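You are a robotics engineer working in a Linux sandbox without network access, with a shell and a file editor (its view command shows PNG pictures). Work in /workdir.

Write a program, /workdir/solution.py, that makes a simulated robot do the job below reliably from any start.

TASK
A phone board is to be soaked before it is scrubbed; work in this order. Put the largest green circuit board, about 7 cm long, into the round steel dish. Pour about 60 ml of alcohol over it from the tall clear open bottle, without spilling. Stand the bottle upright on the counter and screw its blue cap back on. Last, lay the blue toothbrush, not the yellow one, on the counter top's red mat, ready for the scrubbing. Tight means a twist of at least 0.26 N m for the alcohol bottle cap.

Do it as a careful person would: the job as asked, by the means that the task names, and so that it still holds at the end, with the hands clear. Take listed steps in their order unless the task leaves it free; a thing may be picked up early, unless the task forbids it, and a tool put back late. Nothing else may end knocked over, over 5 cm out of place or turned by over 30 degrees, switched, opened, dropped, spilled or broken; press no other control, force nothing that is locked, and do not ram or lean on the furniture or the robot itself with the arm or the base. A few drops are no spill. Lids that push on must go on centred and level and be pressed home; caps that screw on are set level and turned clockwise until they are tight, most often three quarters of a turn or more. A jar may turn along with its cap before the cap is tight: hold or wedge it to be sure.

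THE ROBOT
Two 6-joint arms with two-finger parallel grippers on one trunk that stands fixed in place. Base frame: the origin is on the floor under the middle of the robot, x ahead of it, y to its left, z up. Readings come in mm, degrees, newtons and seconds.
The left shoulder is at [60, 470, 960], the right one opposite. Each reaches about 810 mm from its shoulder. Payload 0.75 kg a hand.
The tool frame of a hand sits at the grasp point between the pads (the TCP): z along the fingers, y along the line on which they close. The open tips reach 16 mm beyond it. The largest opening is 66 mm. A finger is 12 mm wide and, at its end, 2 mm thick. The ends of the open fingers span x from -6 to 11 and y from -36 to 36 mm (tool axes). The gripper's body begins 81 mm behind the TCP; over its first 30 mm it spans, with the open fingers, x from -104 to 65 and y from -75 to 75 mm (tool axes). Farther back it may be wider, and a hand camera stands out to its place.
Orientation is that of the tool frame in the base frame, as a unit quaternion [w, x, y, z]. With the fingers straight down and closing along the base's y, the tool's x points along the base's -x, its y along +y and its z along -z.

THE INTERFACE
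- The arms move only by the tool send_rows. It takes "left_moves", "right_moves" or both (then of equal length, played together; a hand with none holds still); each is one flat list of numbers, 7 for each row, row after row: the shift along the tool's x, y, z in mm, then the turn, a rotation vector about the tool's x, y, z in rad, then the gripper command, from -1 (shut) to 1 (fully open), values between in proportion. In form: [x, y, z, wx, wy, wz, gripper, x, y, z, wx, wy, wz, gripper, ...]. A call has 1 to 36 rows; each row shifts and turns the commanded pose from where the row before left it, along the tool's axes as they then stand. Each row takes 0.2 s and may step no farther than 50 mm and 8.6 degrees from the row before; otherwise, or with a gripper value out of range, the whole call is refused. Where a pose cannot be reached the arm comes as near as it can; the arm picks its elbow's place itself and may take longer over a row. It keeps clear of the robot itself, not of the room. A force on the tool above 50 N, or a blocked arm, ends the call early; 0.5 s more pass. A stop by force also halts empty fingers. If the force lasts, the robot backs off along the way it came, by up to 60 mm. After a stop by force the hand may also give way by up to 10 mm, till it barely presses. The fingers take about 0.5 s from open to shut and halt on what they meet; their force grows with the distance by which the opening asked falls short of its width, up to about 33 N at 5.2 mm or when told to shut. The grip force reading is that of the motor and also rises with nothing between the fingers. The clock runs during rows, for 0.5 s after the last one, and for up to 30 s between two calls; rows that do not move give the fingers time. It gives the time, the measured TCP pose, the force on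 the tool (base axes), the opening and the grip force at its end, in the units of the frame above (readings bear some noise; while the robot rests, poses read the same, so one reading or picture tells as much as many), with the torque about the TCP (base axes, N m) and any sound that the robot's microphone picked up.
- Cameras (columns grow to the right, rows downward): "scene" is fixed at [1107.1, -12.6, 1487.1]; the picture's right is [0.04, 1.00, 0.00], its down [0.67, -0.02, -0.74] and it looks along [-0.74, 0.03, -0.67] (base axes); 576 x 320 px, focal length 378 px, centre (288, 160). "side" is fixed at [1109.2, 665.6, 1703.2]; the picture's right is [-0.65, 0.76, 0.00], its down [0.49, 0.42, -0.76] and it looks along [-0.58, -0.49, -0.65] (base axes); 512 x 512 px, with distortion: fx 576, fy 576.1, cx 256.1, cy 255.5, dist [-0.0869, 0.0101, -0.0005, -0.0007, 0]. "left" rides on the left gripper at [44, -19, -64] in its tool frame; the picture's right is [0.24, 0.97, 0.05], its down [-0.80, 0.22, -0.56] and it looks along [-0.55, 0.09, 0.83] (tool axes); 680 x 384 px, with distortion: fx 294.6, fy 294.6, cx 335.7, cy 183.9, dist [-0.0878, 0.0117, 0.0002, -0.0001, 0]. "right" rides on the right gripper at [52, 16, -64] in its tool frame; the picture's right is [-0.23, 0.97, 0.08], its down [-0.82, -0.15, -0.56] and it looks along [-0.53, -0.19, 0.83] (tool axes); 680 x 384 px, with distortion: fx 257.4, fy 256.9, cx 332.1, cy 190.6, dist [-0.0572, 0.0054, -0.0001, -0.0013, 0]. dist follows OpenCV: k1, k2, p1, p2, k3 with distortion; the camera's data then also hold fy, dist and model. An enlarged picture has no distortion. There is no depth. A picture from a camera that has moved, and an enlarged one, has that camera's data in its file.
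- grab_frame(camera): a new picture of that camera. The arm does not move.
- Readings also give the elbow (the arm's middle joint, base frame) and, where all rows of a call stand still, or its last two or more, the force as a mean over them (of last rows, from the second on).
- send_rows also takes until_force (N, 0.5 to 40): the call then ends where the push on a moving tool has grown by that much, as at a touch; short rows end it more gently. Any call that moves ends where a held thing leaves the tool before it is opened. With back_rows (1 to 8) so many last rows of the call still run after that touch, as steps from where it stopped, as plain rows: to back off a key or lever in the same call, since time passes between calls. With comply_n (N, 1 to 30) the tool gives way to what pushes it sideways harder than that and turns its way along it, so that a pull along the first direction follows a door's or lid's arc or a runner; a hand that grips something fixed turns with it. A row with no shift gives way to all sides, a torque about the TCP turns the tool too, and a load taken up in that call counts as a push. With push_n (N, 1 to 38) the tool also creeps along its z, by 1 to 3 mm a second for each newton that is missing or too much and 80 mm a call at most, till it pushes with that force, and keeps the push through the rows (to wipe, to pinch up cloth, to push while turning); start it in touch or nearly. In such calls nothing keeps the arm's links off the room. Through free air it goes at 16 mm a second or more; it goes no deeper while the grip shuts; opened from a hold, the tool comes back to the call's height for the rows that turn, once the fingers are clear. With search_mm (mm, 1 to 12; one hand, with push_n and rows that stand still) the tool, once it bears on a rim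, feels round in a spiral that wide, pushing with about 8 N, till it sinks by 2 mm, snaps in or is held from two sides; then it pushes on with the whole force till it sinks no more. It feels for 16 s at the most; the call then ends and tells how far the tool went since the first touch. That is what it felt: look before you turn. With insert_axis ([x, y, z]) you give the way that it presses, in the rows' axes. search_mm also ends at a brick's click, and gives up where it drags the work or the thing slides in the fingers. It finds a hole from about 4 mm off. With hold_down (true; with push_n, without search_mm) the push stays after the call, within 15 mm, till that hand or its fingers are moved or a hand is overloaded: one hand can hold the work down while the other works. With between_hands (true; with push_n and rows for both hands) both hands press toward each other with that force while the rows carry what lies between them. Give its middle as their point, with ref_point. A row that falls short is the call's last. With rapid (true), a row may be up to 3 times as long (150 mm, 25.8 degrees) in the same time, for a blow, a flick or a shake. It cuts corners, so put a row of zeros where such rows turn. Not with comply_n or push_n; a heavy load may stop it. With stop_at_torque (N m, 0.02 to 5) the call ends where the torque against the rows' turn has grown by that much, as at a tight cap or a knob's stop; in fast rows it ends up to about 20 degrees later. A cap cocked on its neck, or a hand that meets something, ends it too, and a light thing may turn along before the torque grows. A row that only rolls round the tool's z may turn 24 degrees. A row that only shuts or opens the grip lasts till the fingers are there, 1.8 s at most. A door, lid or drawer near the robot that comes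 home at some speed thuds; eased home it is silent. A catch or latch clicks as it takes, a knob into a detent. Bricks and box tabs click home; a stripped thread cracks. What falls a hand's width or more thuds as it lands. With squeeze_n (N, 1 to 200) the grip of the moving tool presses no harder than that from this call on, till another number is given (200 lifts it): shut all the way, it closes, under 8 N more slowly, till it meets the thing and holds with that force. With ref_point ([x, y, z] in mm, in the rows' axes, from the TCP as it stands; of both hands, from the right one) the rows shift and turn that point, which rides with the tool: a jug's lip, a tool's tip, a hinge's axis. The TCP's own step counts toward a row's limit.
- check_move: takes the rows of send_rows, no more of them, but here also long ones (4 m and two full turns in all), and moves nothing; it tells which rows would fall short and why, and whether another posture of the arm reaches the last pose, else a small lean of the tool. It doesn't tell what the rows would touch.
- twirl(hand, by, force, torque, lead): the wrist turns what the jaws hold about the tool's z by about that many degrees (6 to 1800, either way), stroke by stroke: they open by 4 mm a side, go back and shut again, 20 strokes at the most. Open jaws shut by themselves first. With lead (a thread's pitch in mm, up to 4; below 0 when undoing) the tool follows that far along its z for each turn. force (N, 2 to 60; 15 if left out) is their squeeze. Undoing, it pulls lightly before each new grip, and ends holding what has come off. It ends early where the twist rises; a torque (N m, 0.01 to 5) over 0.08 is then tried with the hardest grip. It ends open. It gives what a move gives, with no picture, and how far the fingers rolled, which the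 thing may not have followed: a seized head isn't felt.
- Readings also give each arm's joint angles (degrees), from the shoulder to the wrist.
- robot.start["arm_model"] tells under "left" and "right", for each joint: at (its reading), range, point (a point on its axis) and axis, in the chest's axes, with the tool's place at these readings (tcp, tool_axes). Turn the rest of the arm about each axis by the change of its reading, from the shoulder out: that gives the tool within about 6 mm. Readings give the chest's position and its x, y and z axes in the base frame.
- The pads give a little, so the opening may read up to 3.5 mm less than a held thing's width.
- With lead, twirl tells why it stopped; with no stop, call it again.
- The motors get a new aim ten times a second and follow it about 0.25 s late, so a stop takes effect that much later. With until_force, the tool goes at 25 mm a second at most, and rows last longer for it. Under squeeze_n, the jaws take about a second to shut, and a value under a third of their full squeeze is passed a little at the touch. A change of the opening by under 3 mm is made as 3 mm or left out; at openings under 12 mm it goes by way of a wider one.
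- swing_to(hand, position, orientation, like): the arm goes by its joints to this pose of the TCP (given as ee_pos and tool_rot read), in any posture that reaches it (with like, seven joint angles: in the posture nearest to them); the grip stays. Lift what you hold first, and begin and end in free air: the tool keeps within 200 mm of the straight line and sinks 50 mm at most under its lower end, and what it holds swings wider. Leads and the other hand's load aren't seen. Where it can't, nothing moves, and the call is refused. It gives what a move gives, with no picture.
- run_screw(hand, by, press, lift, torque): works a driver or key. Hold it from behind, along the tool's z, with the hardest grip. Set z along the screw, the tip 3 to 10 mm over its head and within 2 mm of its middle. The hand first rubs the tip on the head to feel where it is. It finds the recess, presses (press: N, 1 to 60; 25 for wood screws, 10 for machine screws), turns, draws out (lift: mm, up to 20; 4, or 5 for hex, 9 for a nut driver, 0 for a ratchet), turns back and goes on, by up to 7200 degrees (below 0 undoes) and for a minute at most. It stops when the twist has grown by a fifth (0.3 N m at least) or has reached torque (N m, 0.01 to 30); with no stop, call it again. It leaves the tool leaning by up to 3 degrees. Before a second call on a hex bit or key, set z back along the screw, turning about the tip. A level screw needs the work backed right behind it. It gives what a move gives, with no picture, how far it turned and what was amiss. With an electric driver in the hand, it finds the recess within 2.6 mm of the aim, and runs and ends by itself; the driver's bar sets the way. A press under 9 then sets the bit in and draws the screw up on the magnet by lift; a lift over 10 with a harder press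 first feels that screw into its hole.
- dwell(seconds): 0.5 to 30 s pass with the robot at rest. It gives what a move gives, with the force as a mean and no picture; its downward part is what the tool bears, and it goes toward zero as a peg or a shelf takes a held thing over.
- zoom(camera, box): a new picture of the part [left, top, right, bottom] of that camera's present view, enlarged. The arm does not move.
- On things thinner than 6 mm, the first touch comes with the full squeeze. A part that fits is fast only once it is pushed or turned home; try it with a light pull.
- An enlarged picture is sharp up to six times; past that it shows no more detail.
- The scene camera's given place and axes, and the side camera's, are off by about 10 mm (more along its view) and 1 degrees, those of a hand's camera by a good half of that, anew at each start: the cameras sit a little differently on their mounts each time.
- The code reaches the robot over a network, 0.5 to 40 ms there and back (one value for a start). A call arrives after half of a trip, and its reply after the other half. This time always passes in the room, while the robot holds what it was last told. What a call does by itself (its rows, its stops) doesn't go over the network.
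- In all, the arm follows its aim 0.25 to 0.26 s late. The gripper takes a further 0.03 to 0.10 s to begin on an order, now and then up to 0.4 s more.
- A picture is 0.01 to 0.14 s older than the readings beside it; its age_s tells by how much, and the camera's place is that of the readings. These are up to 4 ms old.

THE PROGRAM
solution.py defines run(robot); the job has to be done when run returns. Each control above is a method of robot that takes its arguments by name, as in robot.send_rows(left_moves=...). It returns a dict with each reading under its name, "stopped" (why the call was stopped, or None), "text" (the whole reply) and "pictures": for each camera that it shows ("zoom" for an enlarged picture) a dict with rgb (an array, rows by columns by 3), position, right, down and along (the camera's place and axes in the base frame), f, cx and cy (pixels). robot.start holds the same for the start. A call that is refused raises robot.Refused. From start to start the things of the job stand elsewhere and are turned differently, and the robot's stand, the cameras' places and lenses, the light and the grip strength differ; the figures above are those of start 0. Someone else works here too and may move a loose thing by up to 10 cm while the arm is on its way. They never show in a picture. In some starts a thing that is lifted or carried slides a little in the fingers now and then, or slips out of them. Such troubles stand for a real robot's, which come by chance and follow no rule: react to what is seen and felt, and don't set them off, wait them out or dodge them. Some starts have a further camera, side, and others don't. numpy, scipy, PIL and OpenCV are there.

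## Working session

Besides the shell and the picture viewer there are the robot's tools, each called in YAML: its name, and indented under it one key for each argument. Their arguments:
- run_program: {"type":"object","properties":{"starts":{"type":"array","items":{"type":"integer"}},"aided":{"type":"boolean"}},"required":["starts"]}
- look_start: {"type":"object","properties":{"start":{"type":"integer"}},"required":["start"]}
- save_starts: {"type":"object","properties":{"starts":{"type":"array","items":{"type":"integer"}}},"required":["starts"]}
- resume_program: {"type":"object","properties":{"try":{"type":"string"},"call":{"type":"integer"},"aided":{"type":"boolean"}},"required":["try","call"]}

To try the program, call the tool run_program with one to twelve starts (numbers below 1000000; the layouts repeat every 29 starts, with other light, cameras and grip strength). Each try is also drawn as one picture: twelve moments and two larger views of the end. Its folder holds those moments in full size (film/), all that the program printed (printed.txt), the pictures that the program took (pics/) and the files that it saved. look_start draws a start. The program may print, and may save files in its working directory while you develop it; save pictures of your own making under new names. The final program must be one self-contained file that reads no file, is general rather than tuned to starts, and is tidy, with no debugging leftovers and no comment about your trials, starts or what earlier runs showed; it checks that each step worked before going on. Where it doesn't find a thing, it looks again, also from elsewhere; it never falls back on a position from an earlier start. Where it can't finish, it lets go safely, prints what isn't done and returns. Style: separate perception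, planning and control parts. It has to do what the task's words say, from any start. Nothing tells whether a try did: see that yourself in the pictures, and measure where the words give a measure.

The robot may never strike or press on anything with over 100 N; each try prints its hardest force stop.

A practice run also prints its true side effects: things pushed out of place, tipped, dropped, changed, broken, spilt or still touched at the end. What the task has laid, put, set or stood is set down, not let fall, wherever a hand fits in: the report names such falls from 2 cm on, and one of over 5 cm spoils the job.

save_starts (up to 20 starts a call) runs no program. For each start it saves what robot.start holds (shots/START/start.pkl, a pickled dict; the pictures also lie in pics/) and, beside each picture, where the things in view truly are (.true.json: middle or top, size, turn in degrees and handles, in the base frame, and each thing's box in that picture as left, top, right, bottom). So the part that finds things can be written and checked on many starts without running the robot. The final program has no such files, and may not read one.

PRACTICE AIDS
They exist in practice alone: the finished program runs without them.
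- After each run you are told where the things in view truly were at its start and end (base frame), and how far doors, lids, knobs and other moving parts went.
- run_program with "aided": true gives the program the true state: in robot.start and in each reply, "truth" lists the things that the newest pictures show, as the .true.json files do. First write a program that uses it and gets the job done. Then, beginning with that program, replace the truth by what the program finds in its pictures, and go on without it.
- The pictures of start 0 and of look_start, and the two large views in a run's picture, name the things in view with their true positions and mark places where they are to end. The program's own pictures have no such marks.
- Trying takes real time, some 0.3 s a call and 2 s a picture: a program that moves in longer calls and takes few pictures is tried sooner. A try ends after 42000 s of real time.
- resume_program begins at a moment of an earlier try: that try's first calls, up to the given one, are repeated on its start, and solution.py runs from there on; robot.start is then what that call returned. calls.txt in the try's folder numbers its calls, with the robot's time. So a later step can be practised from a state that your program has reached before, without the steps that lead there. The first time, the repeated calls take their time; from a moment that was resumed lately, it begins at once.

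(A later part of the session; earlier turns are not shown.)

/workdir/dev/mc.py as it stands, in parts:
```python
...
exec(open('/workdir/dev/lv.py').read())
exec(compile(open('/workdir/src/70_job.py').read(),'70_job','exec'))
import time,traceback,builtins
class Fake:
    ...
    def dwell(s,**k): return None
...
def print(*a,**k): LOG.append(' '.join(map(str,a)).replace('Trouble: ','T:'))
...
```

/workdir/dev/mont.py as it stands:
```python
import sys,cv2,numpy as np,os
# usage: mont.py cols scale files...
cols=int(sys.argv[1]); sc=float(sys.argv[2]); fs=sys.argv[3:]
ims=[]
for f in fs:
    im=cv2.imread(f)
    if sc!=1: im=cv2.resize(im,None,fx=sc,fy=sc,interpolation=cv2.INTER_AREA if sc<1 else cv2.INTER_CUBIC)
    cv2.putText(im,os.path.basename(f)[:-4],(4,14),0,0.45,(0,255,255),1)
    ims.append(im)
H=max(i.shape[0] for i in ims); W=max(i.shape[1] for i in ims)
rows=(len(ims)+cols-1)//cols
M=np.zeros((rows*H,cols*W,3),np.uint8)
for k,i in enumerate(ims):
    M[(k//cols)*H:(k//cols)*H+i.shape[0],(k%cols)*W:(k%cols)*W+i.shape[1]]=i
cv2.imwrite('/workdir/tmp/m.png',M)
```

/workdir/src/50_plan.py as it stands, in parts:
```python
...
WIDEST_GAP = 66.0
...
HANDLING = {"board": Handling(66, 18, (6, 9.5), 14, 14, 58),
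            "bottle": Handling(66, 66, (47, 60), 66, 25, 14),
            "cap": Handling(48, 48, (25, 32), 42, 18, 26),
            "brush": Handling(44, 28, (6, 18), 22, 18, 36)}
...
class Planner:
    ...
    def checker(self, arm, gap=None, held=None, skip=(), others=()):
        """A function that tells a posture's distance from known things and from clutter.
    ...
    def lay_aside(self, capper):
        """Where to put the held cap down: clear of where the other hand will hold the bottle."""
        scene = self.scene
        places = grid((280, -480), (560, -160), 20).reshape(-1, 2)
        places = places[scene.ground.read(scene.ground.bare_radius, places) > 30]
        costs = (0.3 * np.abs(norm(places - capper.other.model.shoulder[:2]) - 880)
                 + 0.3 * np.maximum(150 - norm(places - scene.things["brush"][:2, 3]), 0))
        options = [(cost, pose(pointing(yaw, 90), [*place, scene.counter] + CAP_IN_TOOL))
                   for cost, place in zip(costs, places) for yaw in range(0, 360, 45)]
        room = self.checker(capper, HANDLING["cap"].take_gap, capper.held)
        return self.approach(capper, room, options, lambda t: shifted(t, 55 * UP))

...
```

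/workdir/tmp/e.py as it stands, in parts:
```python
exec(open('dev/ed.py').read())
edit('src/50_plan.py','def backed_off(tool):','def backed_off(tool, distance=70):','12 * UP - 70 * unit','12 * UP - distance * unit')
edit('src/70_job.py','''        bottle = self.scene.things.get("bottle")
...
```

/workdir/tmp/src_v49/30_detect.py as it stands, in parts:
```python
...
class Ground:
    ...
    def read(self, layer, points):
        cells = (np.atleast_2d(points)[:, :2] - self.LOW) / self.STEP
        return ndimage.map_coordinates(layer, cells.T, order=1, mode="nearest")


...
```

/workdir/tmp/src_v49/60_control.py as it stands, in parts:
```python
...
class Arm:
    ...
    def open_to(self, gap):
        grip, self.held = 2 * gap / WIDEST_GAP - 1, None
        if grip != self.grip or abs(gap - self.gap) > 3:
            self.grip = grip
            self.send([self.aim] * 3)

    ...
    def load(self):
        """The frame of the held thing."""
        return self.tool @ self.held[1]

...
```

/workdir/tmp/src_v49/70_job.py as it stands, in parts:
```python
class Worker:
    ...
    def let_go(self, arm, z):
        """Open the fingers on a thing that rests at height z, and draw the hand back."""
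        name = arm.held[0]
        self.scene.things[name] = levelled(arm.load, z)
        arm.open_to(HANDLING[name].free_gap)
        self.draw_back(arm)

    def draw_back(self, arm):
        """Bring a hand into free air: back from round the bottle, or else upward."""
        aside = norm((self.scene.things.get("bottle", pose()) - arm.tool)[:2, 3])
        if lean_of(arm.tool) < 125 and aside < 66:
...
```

```bash
cd /workdir; grep "arm stopped" runs/0[3-5]*/printed.txt | grep -v "^.*TROUBLE" | cut -c1-170 | head -30; cat > solution.py <<'E'
import numpy as np
def run(robot):
    g=2*42/66-1
    def where(tag):
        r=robot.grab_frame(camera="right")
        print(tag,[(t.get("middle")) for t in r["truth"] if "bottle cap" in str(t.get("name",t))])
    where("start")
    robot.dwell(seconds=5); where("5 s")
    robot.dwell(seconds=20); where("25 s")
    r=robot.send_rows(right_moves=[0,0,9,0,0,0,g]*5+[0,0,0,0,0,0,g]); print(r["right_ee_pos"]); where("down")
    r=robot.send_rows(right_moves=[0,0,-5,0,0,0,g]*3+[0,0,0,0,0,0,g]); print(r["right_ee_pos"]); where("up")
    r=robot.send_rows(right_moves=[0,0,5,0,0,0,g]*3+[0,0,0,0,0,0,g]); print(r["right_ee_pos"]); where("down")
    r=robot.send_rows(right_moves=[0,0,0,0,0,0,1]*3); where("wide")
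    r=robot.send_rows(right_moves=[0,0,-5,0,0,0,1]*3+[0,0,0,0,0,0,1]); print(r["right_ee_pos"]); where("up")
E
```

```text
runs/035_start0/printed.txt:Trouble: the right arm stopped: stopped in row 7 (right hand): the held thing left the tool; the commanded pose is now the measured one.
runs/036_start0/printed.txt:-1 -37 [-37.4   5.8  -0.5] the left arm stopped: stopped in row 2 (left hand): the held thing left the tool; the commanded pose is now the mea
runs/037_start118/printed.txt:Trouble: the left arm stopped: stopped in row 9 (left hand): the held thing left the tool; the commanded pose is now the measured one.
runs/037_start118/printed.txt:Trouble: the left arm stopped: stopped in row 6 (left hand): the held thing left the tool; the commanded pose is now the measured one.
runs/038_start120/printed.txt:Trouble: the left arm stopped: stopped in row 4 (left hand): the held thing left the tool; the commanded pose is now the measured one.
runs/038_start135/printed.txt:Trouble: the left arm stopped: stopped in row 5 (left hand): the held thing left the tool; the commanded pose is now the measured one.
runs/039_start131/printed.txt:Trouble: the right arm stopped: stopped in row 6 (right hand): the held thing left the tool; the commanded pose is now the measured one.
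runs/039_start131/printed.txt:Trouble: the right arm stopped: stopped in row 6 (right hand): the held thing left the tool; the commanded pose is now the measured one.
runs/041_start210/printed.txt:Trouble: the left arm stopped: stopped in row 6 (left hand): the held thing left the tool; the commanded pose is now the measured one.
runs/043_start220/printed.txt:Trouble: the right arm stopped: stopped in row 7 (right hand): the held thing left the tool; the commanded pose is now the measured one.
runs/044_start302/printed.txt:Trouble: the left arm stopped: stopped in row 12 (left hand): the held thing left the tool; the commanded pose is now the measured one.
runs/044_start304/printed.txt:Trouble: the left arm stopped: stopped in row 11 (left hand): the held thing left the tool; the commanded pose is now the measured one.
runs/047_start408/printed.txt:Trouble: the left arm stopped: stopped in row 3 (left hand): the held thing left the tool; the commanded pose is now the measured one.
runs/047_start408/printed.txt:Trouble: the right arm stopped: stopped in row 6 (right hand): the held thing left the tool; the commanded pose is now the measured one.
runs/047_start409/printed.txt:Trouble: the right arm stopped: stopped in row 7 (right hand): the held thing left the tool; the commanded pose is now the measured one.
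runs/049_start502/printed.txt:Trouble: the right arm stopped: stopped in row 7 (right hand): the held thing left the tool; the commanded pose is now the measured one.
runs/049_start504/printed.txt:Trouble: the left arm stopped: stopped in row 9 (left hand): the held thing left the tool; the commanded pose is now the measured one.
runs/053_start502/printed.txt:Trouble: the right arm stopped: stopped in row 5 (right hand): the held thing left the tool; the commanded pose is now the measured one.
runs/053_start507/printed.txt:Trouble: the left arm stopped: stopped in row 6 (left hand): the held thing left the tool; the commanded pose is now the measured one.
runs/054_start532/printed.txt:Trouble: the left arm stopped: stopped in row 5 (left hand): the held thing left the tool; the commanded pose is now the measured one.
runs/054_start535/printed.txt:Trouble: the left arm stopped: stopped in row 7 (left hand): the held thing left the tool; the commanded pose is now the measured one.
```

resume_program:
  try: "056_start595"
  call: 157
  aided: true

```text
start 595: the program ran to its end; ended at 351 s after 15 calls; force stops 0; side effects: the hand isn't clear of alcohol bottle/cap; picture: runs/059_start595/film.png
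truly, at the start (base frame, mm): donor board middle [473.0, 249.0, 782.0], turned -53.0 degrees; steel wash dish middle [394.0, -22.0, 801.0], turned -47.0 degrees; alcohol bottle middle [489.0, -159.0, 854.0], turned 66.0 degrees; repair counter top [704.0, 105.0, 780.0], turned 87.0 degrees; old toothbrush middle [472.0, -413.0, 787.0], turned -119.0 degrees; red heat mat top [617.0, -140.0, 782.0], turned 91.0 degrees; alcohol bottle cap middle [421.0, -173.0, 788.0], turned 57.0 degrees; black glue cap middle [622.0, 102.0, 791.0], turned -93.0 degrees; black glue tube middle [621.0, 62.0, 786.0], turned -93.0 degrees; clear glue cap middle [657.0, 100.0, 791.0], turned -93.0 degrees; clear glue tube middle [656.0, 60.0, 786.0], turned -93.0 degrees; hex screwdriver middle [696.0, 106.0, 834.0], turned 91.0 degrees; tripoint screwdriver middle [699.0, 83.0, 834.0], turned 91.0 degrees; cross screwdriver middle [698.0, 36.0, 834.0], turned 91.0 degrees; star screwdriver middle [700.0, 58.0, 834.0], turned 91.0 degrees; screwdriver block middle [698.0, 71.0, 800.0], turned 91.0 degrees
truly, at the end (base frame, mm): steel wash dish middle [395.0, -20.0, 801.0], turned -47.0 degrees; alcohol bottle middle [501.0, -57.0, 854.0], turned 43.0 degrees; repair counter top [704.0, 105.0, 780.0], turned 87.0 degrees; old toothbrush middle [472.0, -413.0, 787.0], turned -119.0 degrees; red heat mat top [617.0, -140.0, 782.0], turned 91.0 degrees; alcohol bottle cap middle [544.0, -293.0, 788.0], turned 23.0 degrees; alcohol dispenser middle [651.0, -361.0, 825.0], turned 55.0 degrees; dispenser dish middle [651.0, -361.0, 878.0], slid to -0.0 (shut 0.0, open 5.0); flux tub lid middle [692.0, -291.0, 810.0], turned 87.0 degrees; flux tub middle [692.0, -291.0, 796.0],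 turned 87.0 degrees; hot-air station plug middle [640.0, -453.0, 813.0], turned 87.0 degrees; toothbrush middle [678.0, -140.0, 789.0], turned 92.0 degrees; mask pot lid middle [734.0, -384.0, 810.0], turned 76.0 degrees; scrap power board middle [757.0, -291.0, 784.0], turned 67.0 degrees; solder mask pot middle [734.0, -384.0, 796.0], turned 76.0 degrees; camera flex cable middle [760.0, -236.0, 783.0], turned 177.0 degrees
truly, parts that move: dispenser dish slides from 0 (shut) to 5 (open) mm: -0 at the start, -0 to -0 on the way, -0 at the end
start [None]
5 s [None]
25 s [None]
[540.9, -272.3, 824.2]
down [None]
[536.7, -274.8, 824.0]
up [None]
[539.6, -273.5, 824.0]
down [None]
wide [None]
[534.8, -275.7, 823.2]
up [None]
```

```bash
cd /workdir && python dev/mont.py 3 0.7 $(ls runs/059_start595/pics/*right.png); python - <<'E'
import json,glob
f=sorted(glob.glob('/workdir/shots/0/pics/*.true.json'))[0]
d=json.load(open(f)); print(str(d)[:600])
E
```

```text
{'time_s': 0.0, 'things': [{'name': 'donor board', 'centre': [444.0, 333.0, 784.0], 'size': [68.0, 43.0, 4.0], 'yaw': -119.0, 'tilt': 0, 'foot_top_z': [782.0, 786.0], 'box': [468, 187, 484, 209]}, {'name': 'steel wash dish', 'centre': [511.0, -4.0, 803.0], 'size': [100.0, 98.0, 42.0], 'yaw': 31.0, 'tilt': 0, 'foot_top_z': [782.0, 825.0], 'box': [245, 158, 303, 226]}, {'name': 'alcohol bottle', 'centre': [395.0, -82.0, 856.0], 'size': [58.0, 58.0, 148.0], 'yaw': 21.0, 'tilt': 0, 'foot_top_z': [782.0, 930.0], 'box': [169, 78, 251, 134]}, {'name': 'repair counter', 'top': [699.0, 156.0, 782.0], '
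```

View /workdir/tmp/m.png

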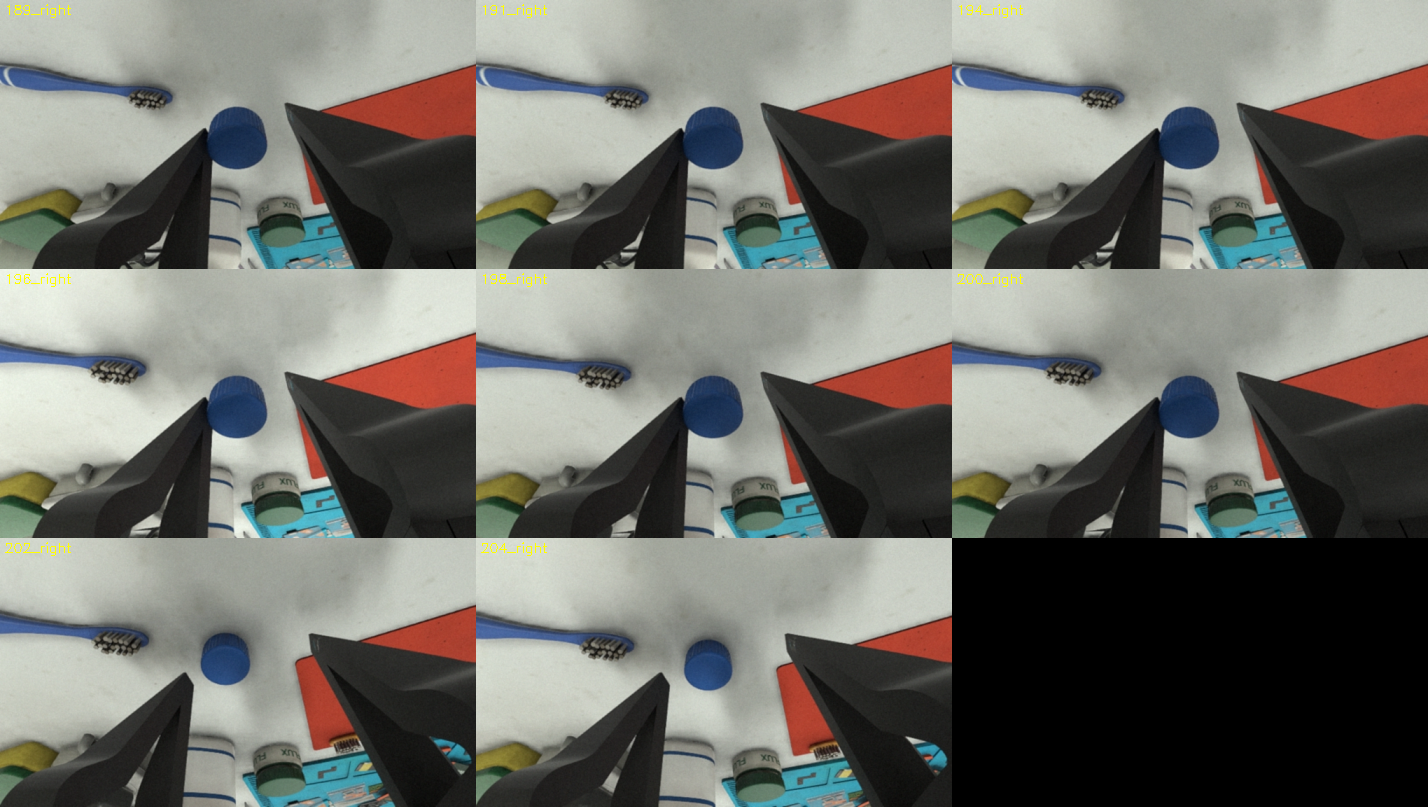

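```bash
cd /workdir && for r in 035_start0 039_start131 043_start220 053_start502; do echo == $r; grep -n -E "^ *[0-9.]* *(step|hold) |right arm stopped" runs/$r/printed.txt | cut -c1-90 | grep -B2 "right arm stopped" | head -8; done; cat > solution.py <<'E'
import numpy as np
def run(robot):
    g=2*42/66-1
    def where(tag):
        r=robot.grab_frame(camera="right")
        t=r["truth"]; t=t["things"] if isinstance(t,dict) else t
        print(tag,[x.get("centre") for x in t if "bottle cap" in x["name"]])
    where("start")
    r=robot.send_rows(right_moves=[0,0,0,0,0,0,g]*3); where("42")
    r=robot.send_rows(right_moves=[0,0,0,0,0,0,1]*3); where("wide")
    r=robot.send_rows(right_moves=[0,0,-8,0,0,0,1]*5+[0,0,0,0,0,0,1]); print(r["right_ee_pos"]); where("up")
E
```

```text
== 035_start0
3:Trouble: the right arm stopped: stopped in row 7 (right hand): the held thing left the t
== 039_start131
2:Trouble: the right arm stopped: stopped in row 6 (right hand): the held thing left the t
3:Trouble: the right arm stopped: stopped in row 6 (right hand): the held thing left the t
== 043_start220
2:Trouble: the right arm stopped: stopped in row 7 (right hand): the held thing left the t
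== 053_start502
4:Trouble: the right arm stopped: stopped in row 5 (right hand): the held thing left the t
```

resume_program:
  try: "056_start595"
  call: 155
  aided: true

```text
start 595: the program ran to its end; ended at 319 s after 7 calls; force stops 0; side effects: none; picture: runs/060_start595/film.png
truly, at the start (base frame, mm): donor board middle [473.0, 249.0, 782.0], turned -53.0 degrees; steel wash dish middle [394.0, -22.0, 801.0], turned -47.0 degrees; alcohol bottle middle [489.0, -159.0, 854.0], turned 66.0 degrees; repair counter top [704.0, 105.0, 780.0], turned 87.0 degrees; old toothbrush middle [472.0, -413.0, 787.0], turned -119.0 degrees; red heat mat top [617.0, -140.0, 782.0], turned 91.0 degrees; alcohol bottle cap middle [421.0, -173.0, 788.0], turned 57.0 degrees; black glue cap middle [622.0, 102.0, 791.0], turned -93.0 degrees; black glue tube middle [621.0, 62.0, 786.0], turned -93.0 degrees; clear glue cap middle [657.0, 100.0, 791.0], turned -93.0 degrees; clear glue tube middle [656.0, 60.0, 786.0], turned -93.0 degrees; hex screwdriver middle [696.0, 106.0, 834.0], turned 91.0 degrees; tripoint screwdriver middle [699.0, 83.0, 834.0], turned 91.0 degrees; cross screwdriver middle [698.0, 36.0, 834.0], turned 91.0 degrees; star screwdriver middle [700.0, 58.0, 834.0], turned 91.0 degrees; screwdriver block middle [698.0, 71.0, 800.0], turned 91.0 degrees
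truly, at the end (base frame, mm): donor board middle [402.0, -19.0, 786.0], turned 50.0 degrees; steel wash dish middle [395.0, -20.0, 801.0], turned -47.0 degrees; alcohol bottle middle [501.0, -57.0, 854.0], turned 43.0 degrees; repair counter top [704.0, 105.0, 780.0], turned 87.0 degrees; old toothbrush middle [472.0, -413.0, 787.0], turned -119.0 degrees; red heat mat top [617.0, -140.0, 782.0], turned 91.0 degrees; alcohol bottle cap middle [532.0, -289.0, 788.0], turned 25.0 degrees; alcohol dispenser middle [651.0, -361.0, 825.0], turned 55.0 degrees; dispenser dish middle [651.0, -361.0, 878.0], slid to -0.0 (shut 0.0, open 5.0); flux tub lid middle [692.0, -291.0, 810.0], turned 87.0 degrees; flux tub middle [692.0, -291.0, 796.0], turned 87.0 degrees; hot-air station plug middle [640.0, -453.0, 813.0], turned 87.0 degrees; toothbrush middle [678.0, -140.0, 789.0], turned 92.0 degrees; mask pot lid middle [734.0, -384.0, 810.0], turned 76.0 degrees; solder mask pot middle [734.0, -384.0, 796.0], turned 76.0 degrees; scrap power board middle [757.0, -291.0, 784.0], turned 67.0 degrees
truly, parts that move: dispenser dish slides from 0 (shut) to 5 (open) mm: -0 at the start, -0 to -0 on the way, -0 at the end; shield drawer slides from 0 (shut) to 90 (open) mm: 0 at the start, 0 to 0 on the way, 0 at the end; sim tray drawer slides from 0 (shut) to 90 (open) mm: 0 at the start, 0 to 0 on the way, 0 at the end
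start [[531.0, -282.0, 788.0]]
42 [[532.0, -288.0, 788.0]]
wide [[532.0, -289.0, 788.0]]
[524.0, -277.7, 827.0]
up [[532.0, -289.0, 788.0]]
```

```bash
cd /workdir && cp tmp/final_v5.py solution.py; cat dev/sum2.py | head -30; cat dev/hook.py | head -30; ls runs/053_start502
```

```text
import glob,sys,re
for d in sorted(glob.glob(f'runs/{sys.argv[1]}_start*')):
    L=[l.split() for l in open(d+'/notes.txt')]; L=[l for l in L if len(l)>2]; out=[]
    P=[l for l in L if l[2]=='POURED']
    if P: out.append(P[0][3][:-3]+''.join(f'>{l[4][:-3]}/{l[5].split(".")[0]}' for l in P))
    out.append('walls '+','.join(l[7] for l in L if l[2]=='wall'))
    out.append('hooks %d'%sum(l[2]=='hooked' for l in L))
    for i,l in enumerate(L):
        if l[2]=='turned': out.append(f'{l[3]} {l[4][:-3]} '+','.join(x[-2] for x in L[i-4:i] if x[2:4]==['roll','1']))
    print(d[14:],' | '.join(out))


import pickle as _pk, os as _os, traceback as _tb, time as _time
np.set_printoptions(precision=1,suppress=True,linewidth=190,legacy='1.25')
_N=[]; _F=open('notes.txt','w'); _S=int(_os.getcwd().split('start')[-1].split('_')[0]) if 'start' in _os.getcwd() else 0
def _fmt(x):
    if isinstance(x,View): return f'V{x.n}'
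    if isinstance(x,(float,np.floating)): return f'{x:.2f}'
    if isinstance(x,np.ndarray) and x.shape==(4,4): return str(x[:3,3])
    if isinstance(x,dict): return str(x.get('stopped'))+' | '+' / '.join(l for l in x['text'].split('\n') if not l.startswith(('left','right','chest','truth')))[:500]
    return str(x) if not callable(x) and not isinstance(x,(Job,Arm)) else ''
_X={}
def note(tag,*a):
    if tag=='view':
        v=a[0]; v.n=len(_rec.log); _N.append((tag,v.n,v)); return
    _N.append((tag,len(_rec.log),*[('V',x.n) if isinstance(x,View) else x for x in a if not callable(x) and not isinstance(x,(Job,Arm,dict))]))
    if tag!='sent': print(len(_rec.log),_rec.t,tag,*map(_fmt,a),file=_F,flush=True)
    if tag=='step': _save(a[1],a[0])
    if tag in _X: _X[tag](*a)
def _save(job,name):
    if job.scene.ground is None: return
    d=dict(call=len(_rec.log),arms=[{k:(v.__dict__ if isinstance(v,ArmModel) else v) for k,v in a.__dict__.items() if k not in('robot','other','reply')} for a in job.arms],scene=(job.scene.counter,job.scene.ground.__dict__,job.scene.things),job={k:v for k,v in job.__dict__.items() if k not in('robot','arms','left','right','scene','plan')})
    _pk.dump(d,open(f'state_{name}.pkl','wb'))
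class _Rec:
    def __init__(s,r): s._r=r; s.log=[]; s.start=r.start; s.Refused=r.Refused; s.t=0
    def __getattr__(s,n):
        f=getattr(s._r,n)
        def g(**k):
            try: r=f(**k)
            except s.Refused as e:
calls.txt
film
film.png
log.pkl
notes.pkl
notes.txt
pics
printed.txt
solution.py
state_lay_brush_on_mat.pkl
state_pour_alcohol.pkl
state_put_board_in_dish.pkl
state_screw_cap_on.pkl
state_stand_bottle.pkl
```

```bash
cd /workdir && for r in 035_start0 039_start131 043_start220 053_start502 041_start210 053_start507; do echo == $r; grep -E " (step|hold|TROUBLE) " runs/$r/notes.txt | cut -c1-90 | grep -B1 -A1 "arm stopped" | head -8; done
```

```text
== 035_start0
214 389.1 hold brush 14.20
216 393.6 TROUBLE the right arm stopped: stopped in row 7 (right hand): the held thing lef
246 444.6 hold brush 14.40
== 039_start131
210 398.4 hold brush 13.50
212 402.6 TROUBLE the right arm stopped: stopped in row 6 (right hand): the held thing lef
243 451.1 hold brush 13.50
245 455.2 TROUBLE the right arm stopped: stopped in row 6 (right hand): the held thing lef
276 503.8 hold brush 13.50
== 043_start220
210 387.8 hold brush 13.40
211 390.1 TROUBLE the right arm stopped: stopped in row 7 (right hand): the held thing lef
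241 441.8 hold brush 13.60
== 053_start502
238 456.3 hold brush 13.50
240 460.2 TROUBLE the right arm stopped: stopped in row 5 (right hand): the held thing lef
270 508.1 hold brush 13.60
== 041_start210
65 129.8 hold board 7.60
67 133.9 TROUBLE the left arm stopped: stopped in row 6 (left hand): the held thing left t
95 183.8 hold board 7.60
== 053_start507
65 135.7 hold board 7.90
66 137.8 TROUBLE the left arm stopped: stopped in row 6 (left hand): the held thing left t
94 189.3 hold board 7.70
```

```bash
cd /workdir && export OMP_NUM_THREADS=1 && python - <<'E'
p='src/70_job.py'
s=open(p).read()
a='''        arm.open_to(HANDLING[name].free_gap)
        self.draw_back(arm)
'''
assert s.count(a)==1
s=s.replace(a,'''        arm.open_to(HANDLING[name].free_gap)
        if name == "cap":
            # So light a thing may cling to a pad unless the fingers open wide.
            arm.open_to(WIDEST_GAP)
        self.draw_back(arm)
''')
open(p,'w').write(s)
p='src/50_plan.py'
s=open(p).read()
a='room = self.checker(capper, HANDLING["cap"].take_gap, capper.held)'
assert s.count(a)==1
s=s.replace(a,'room = self.checker(capper, WIDEST_GAP, capper.held)')
open(p,'w').write(s)
E
python dev/final.py && cp solution.py tmp/final_v6.py && cp -r src tmp/src_v50
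(timeout 550 python dev/mc.py 15 44 73 102 131 160 $(seq 29 43) > tmp/mcA.txt 2>&1 &) ; timeout 550 python dev/mc.py $(seq 45 66) > tmp/mcB.txt 2>&1; sleep 15; cut -c1-170 tmp/mcA.txt tmp/mcB.txt
```

```text
unused top ['run']
unused attrs set()
long [] lines 2363 bytes 110283
['open']
15 44 73 102 131 160 29 30 31 
 32 OK brush [ 425. -191.]->[ 478. -218.] 24s 763 clutter -19 left:grip_bottle>come_to>go
33 34 35 36 37 38 39 
45 
 46 OK dish [452. 136.]->[524. 184.] 10s 904 T:neither hand could work with the bottle where it stood.
47 48 49 50 51 52 53 
 54 OK dish [461.  70.]->[499.  94.] 7s 825 clutter -13 right:pour_alcohol>tip>turn_to
55 56 57 58 59 60 
 61 OK cap [ 358. -105.]->[ 357. -171.] 23s 768 clutter -19 left:grip_bottle>come_to>go
62 63 64 65 66 
```

```bash
cd /workdir && sleep 45; cut -c1-170 tmp/mcA.txt; pgrep -f mc.py; cmp solution.py tmp/final_v6.py && echo same
```

```text
15 44 73 102 131 160 29 30 31 
 32 OK brush [ 425. -191.]->[ 478. -218.] 24s 763 clutter -19 left:grip_bottle>come_to>go
33 34 35 36 37 38 39 40 41 42 
27911
27915
same
```

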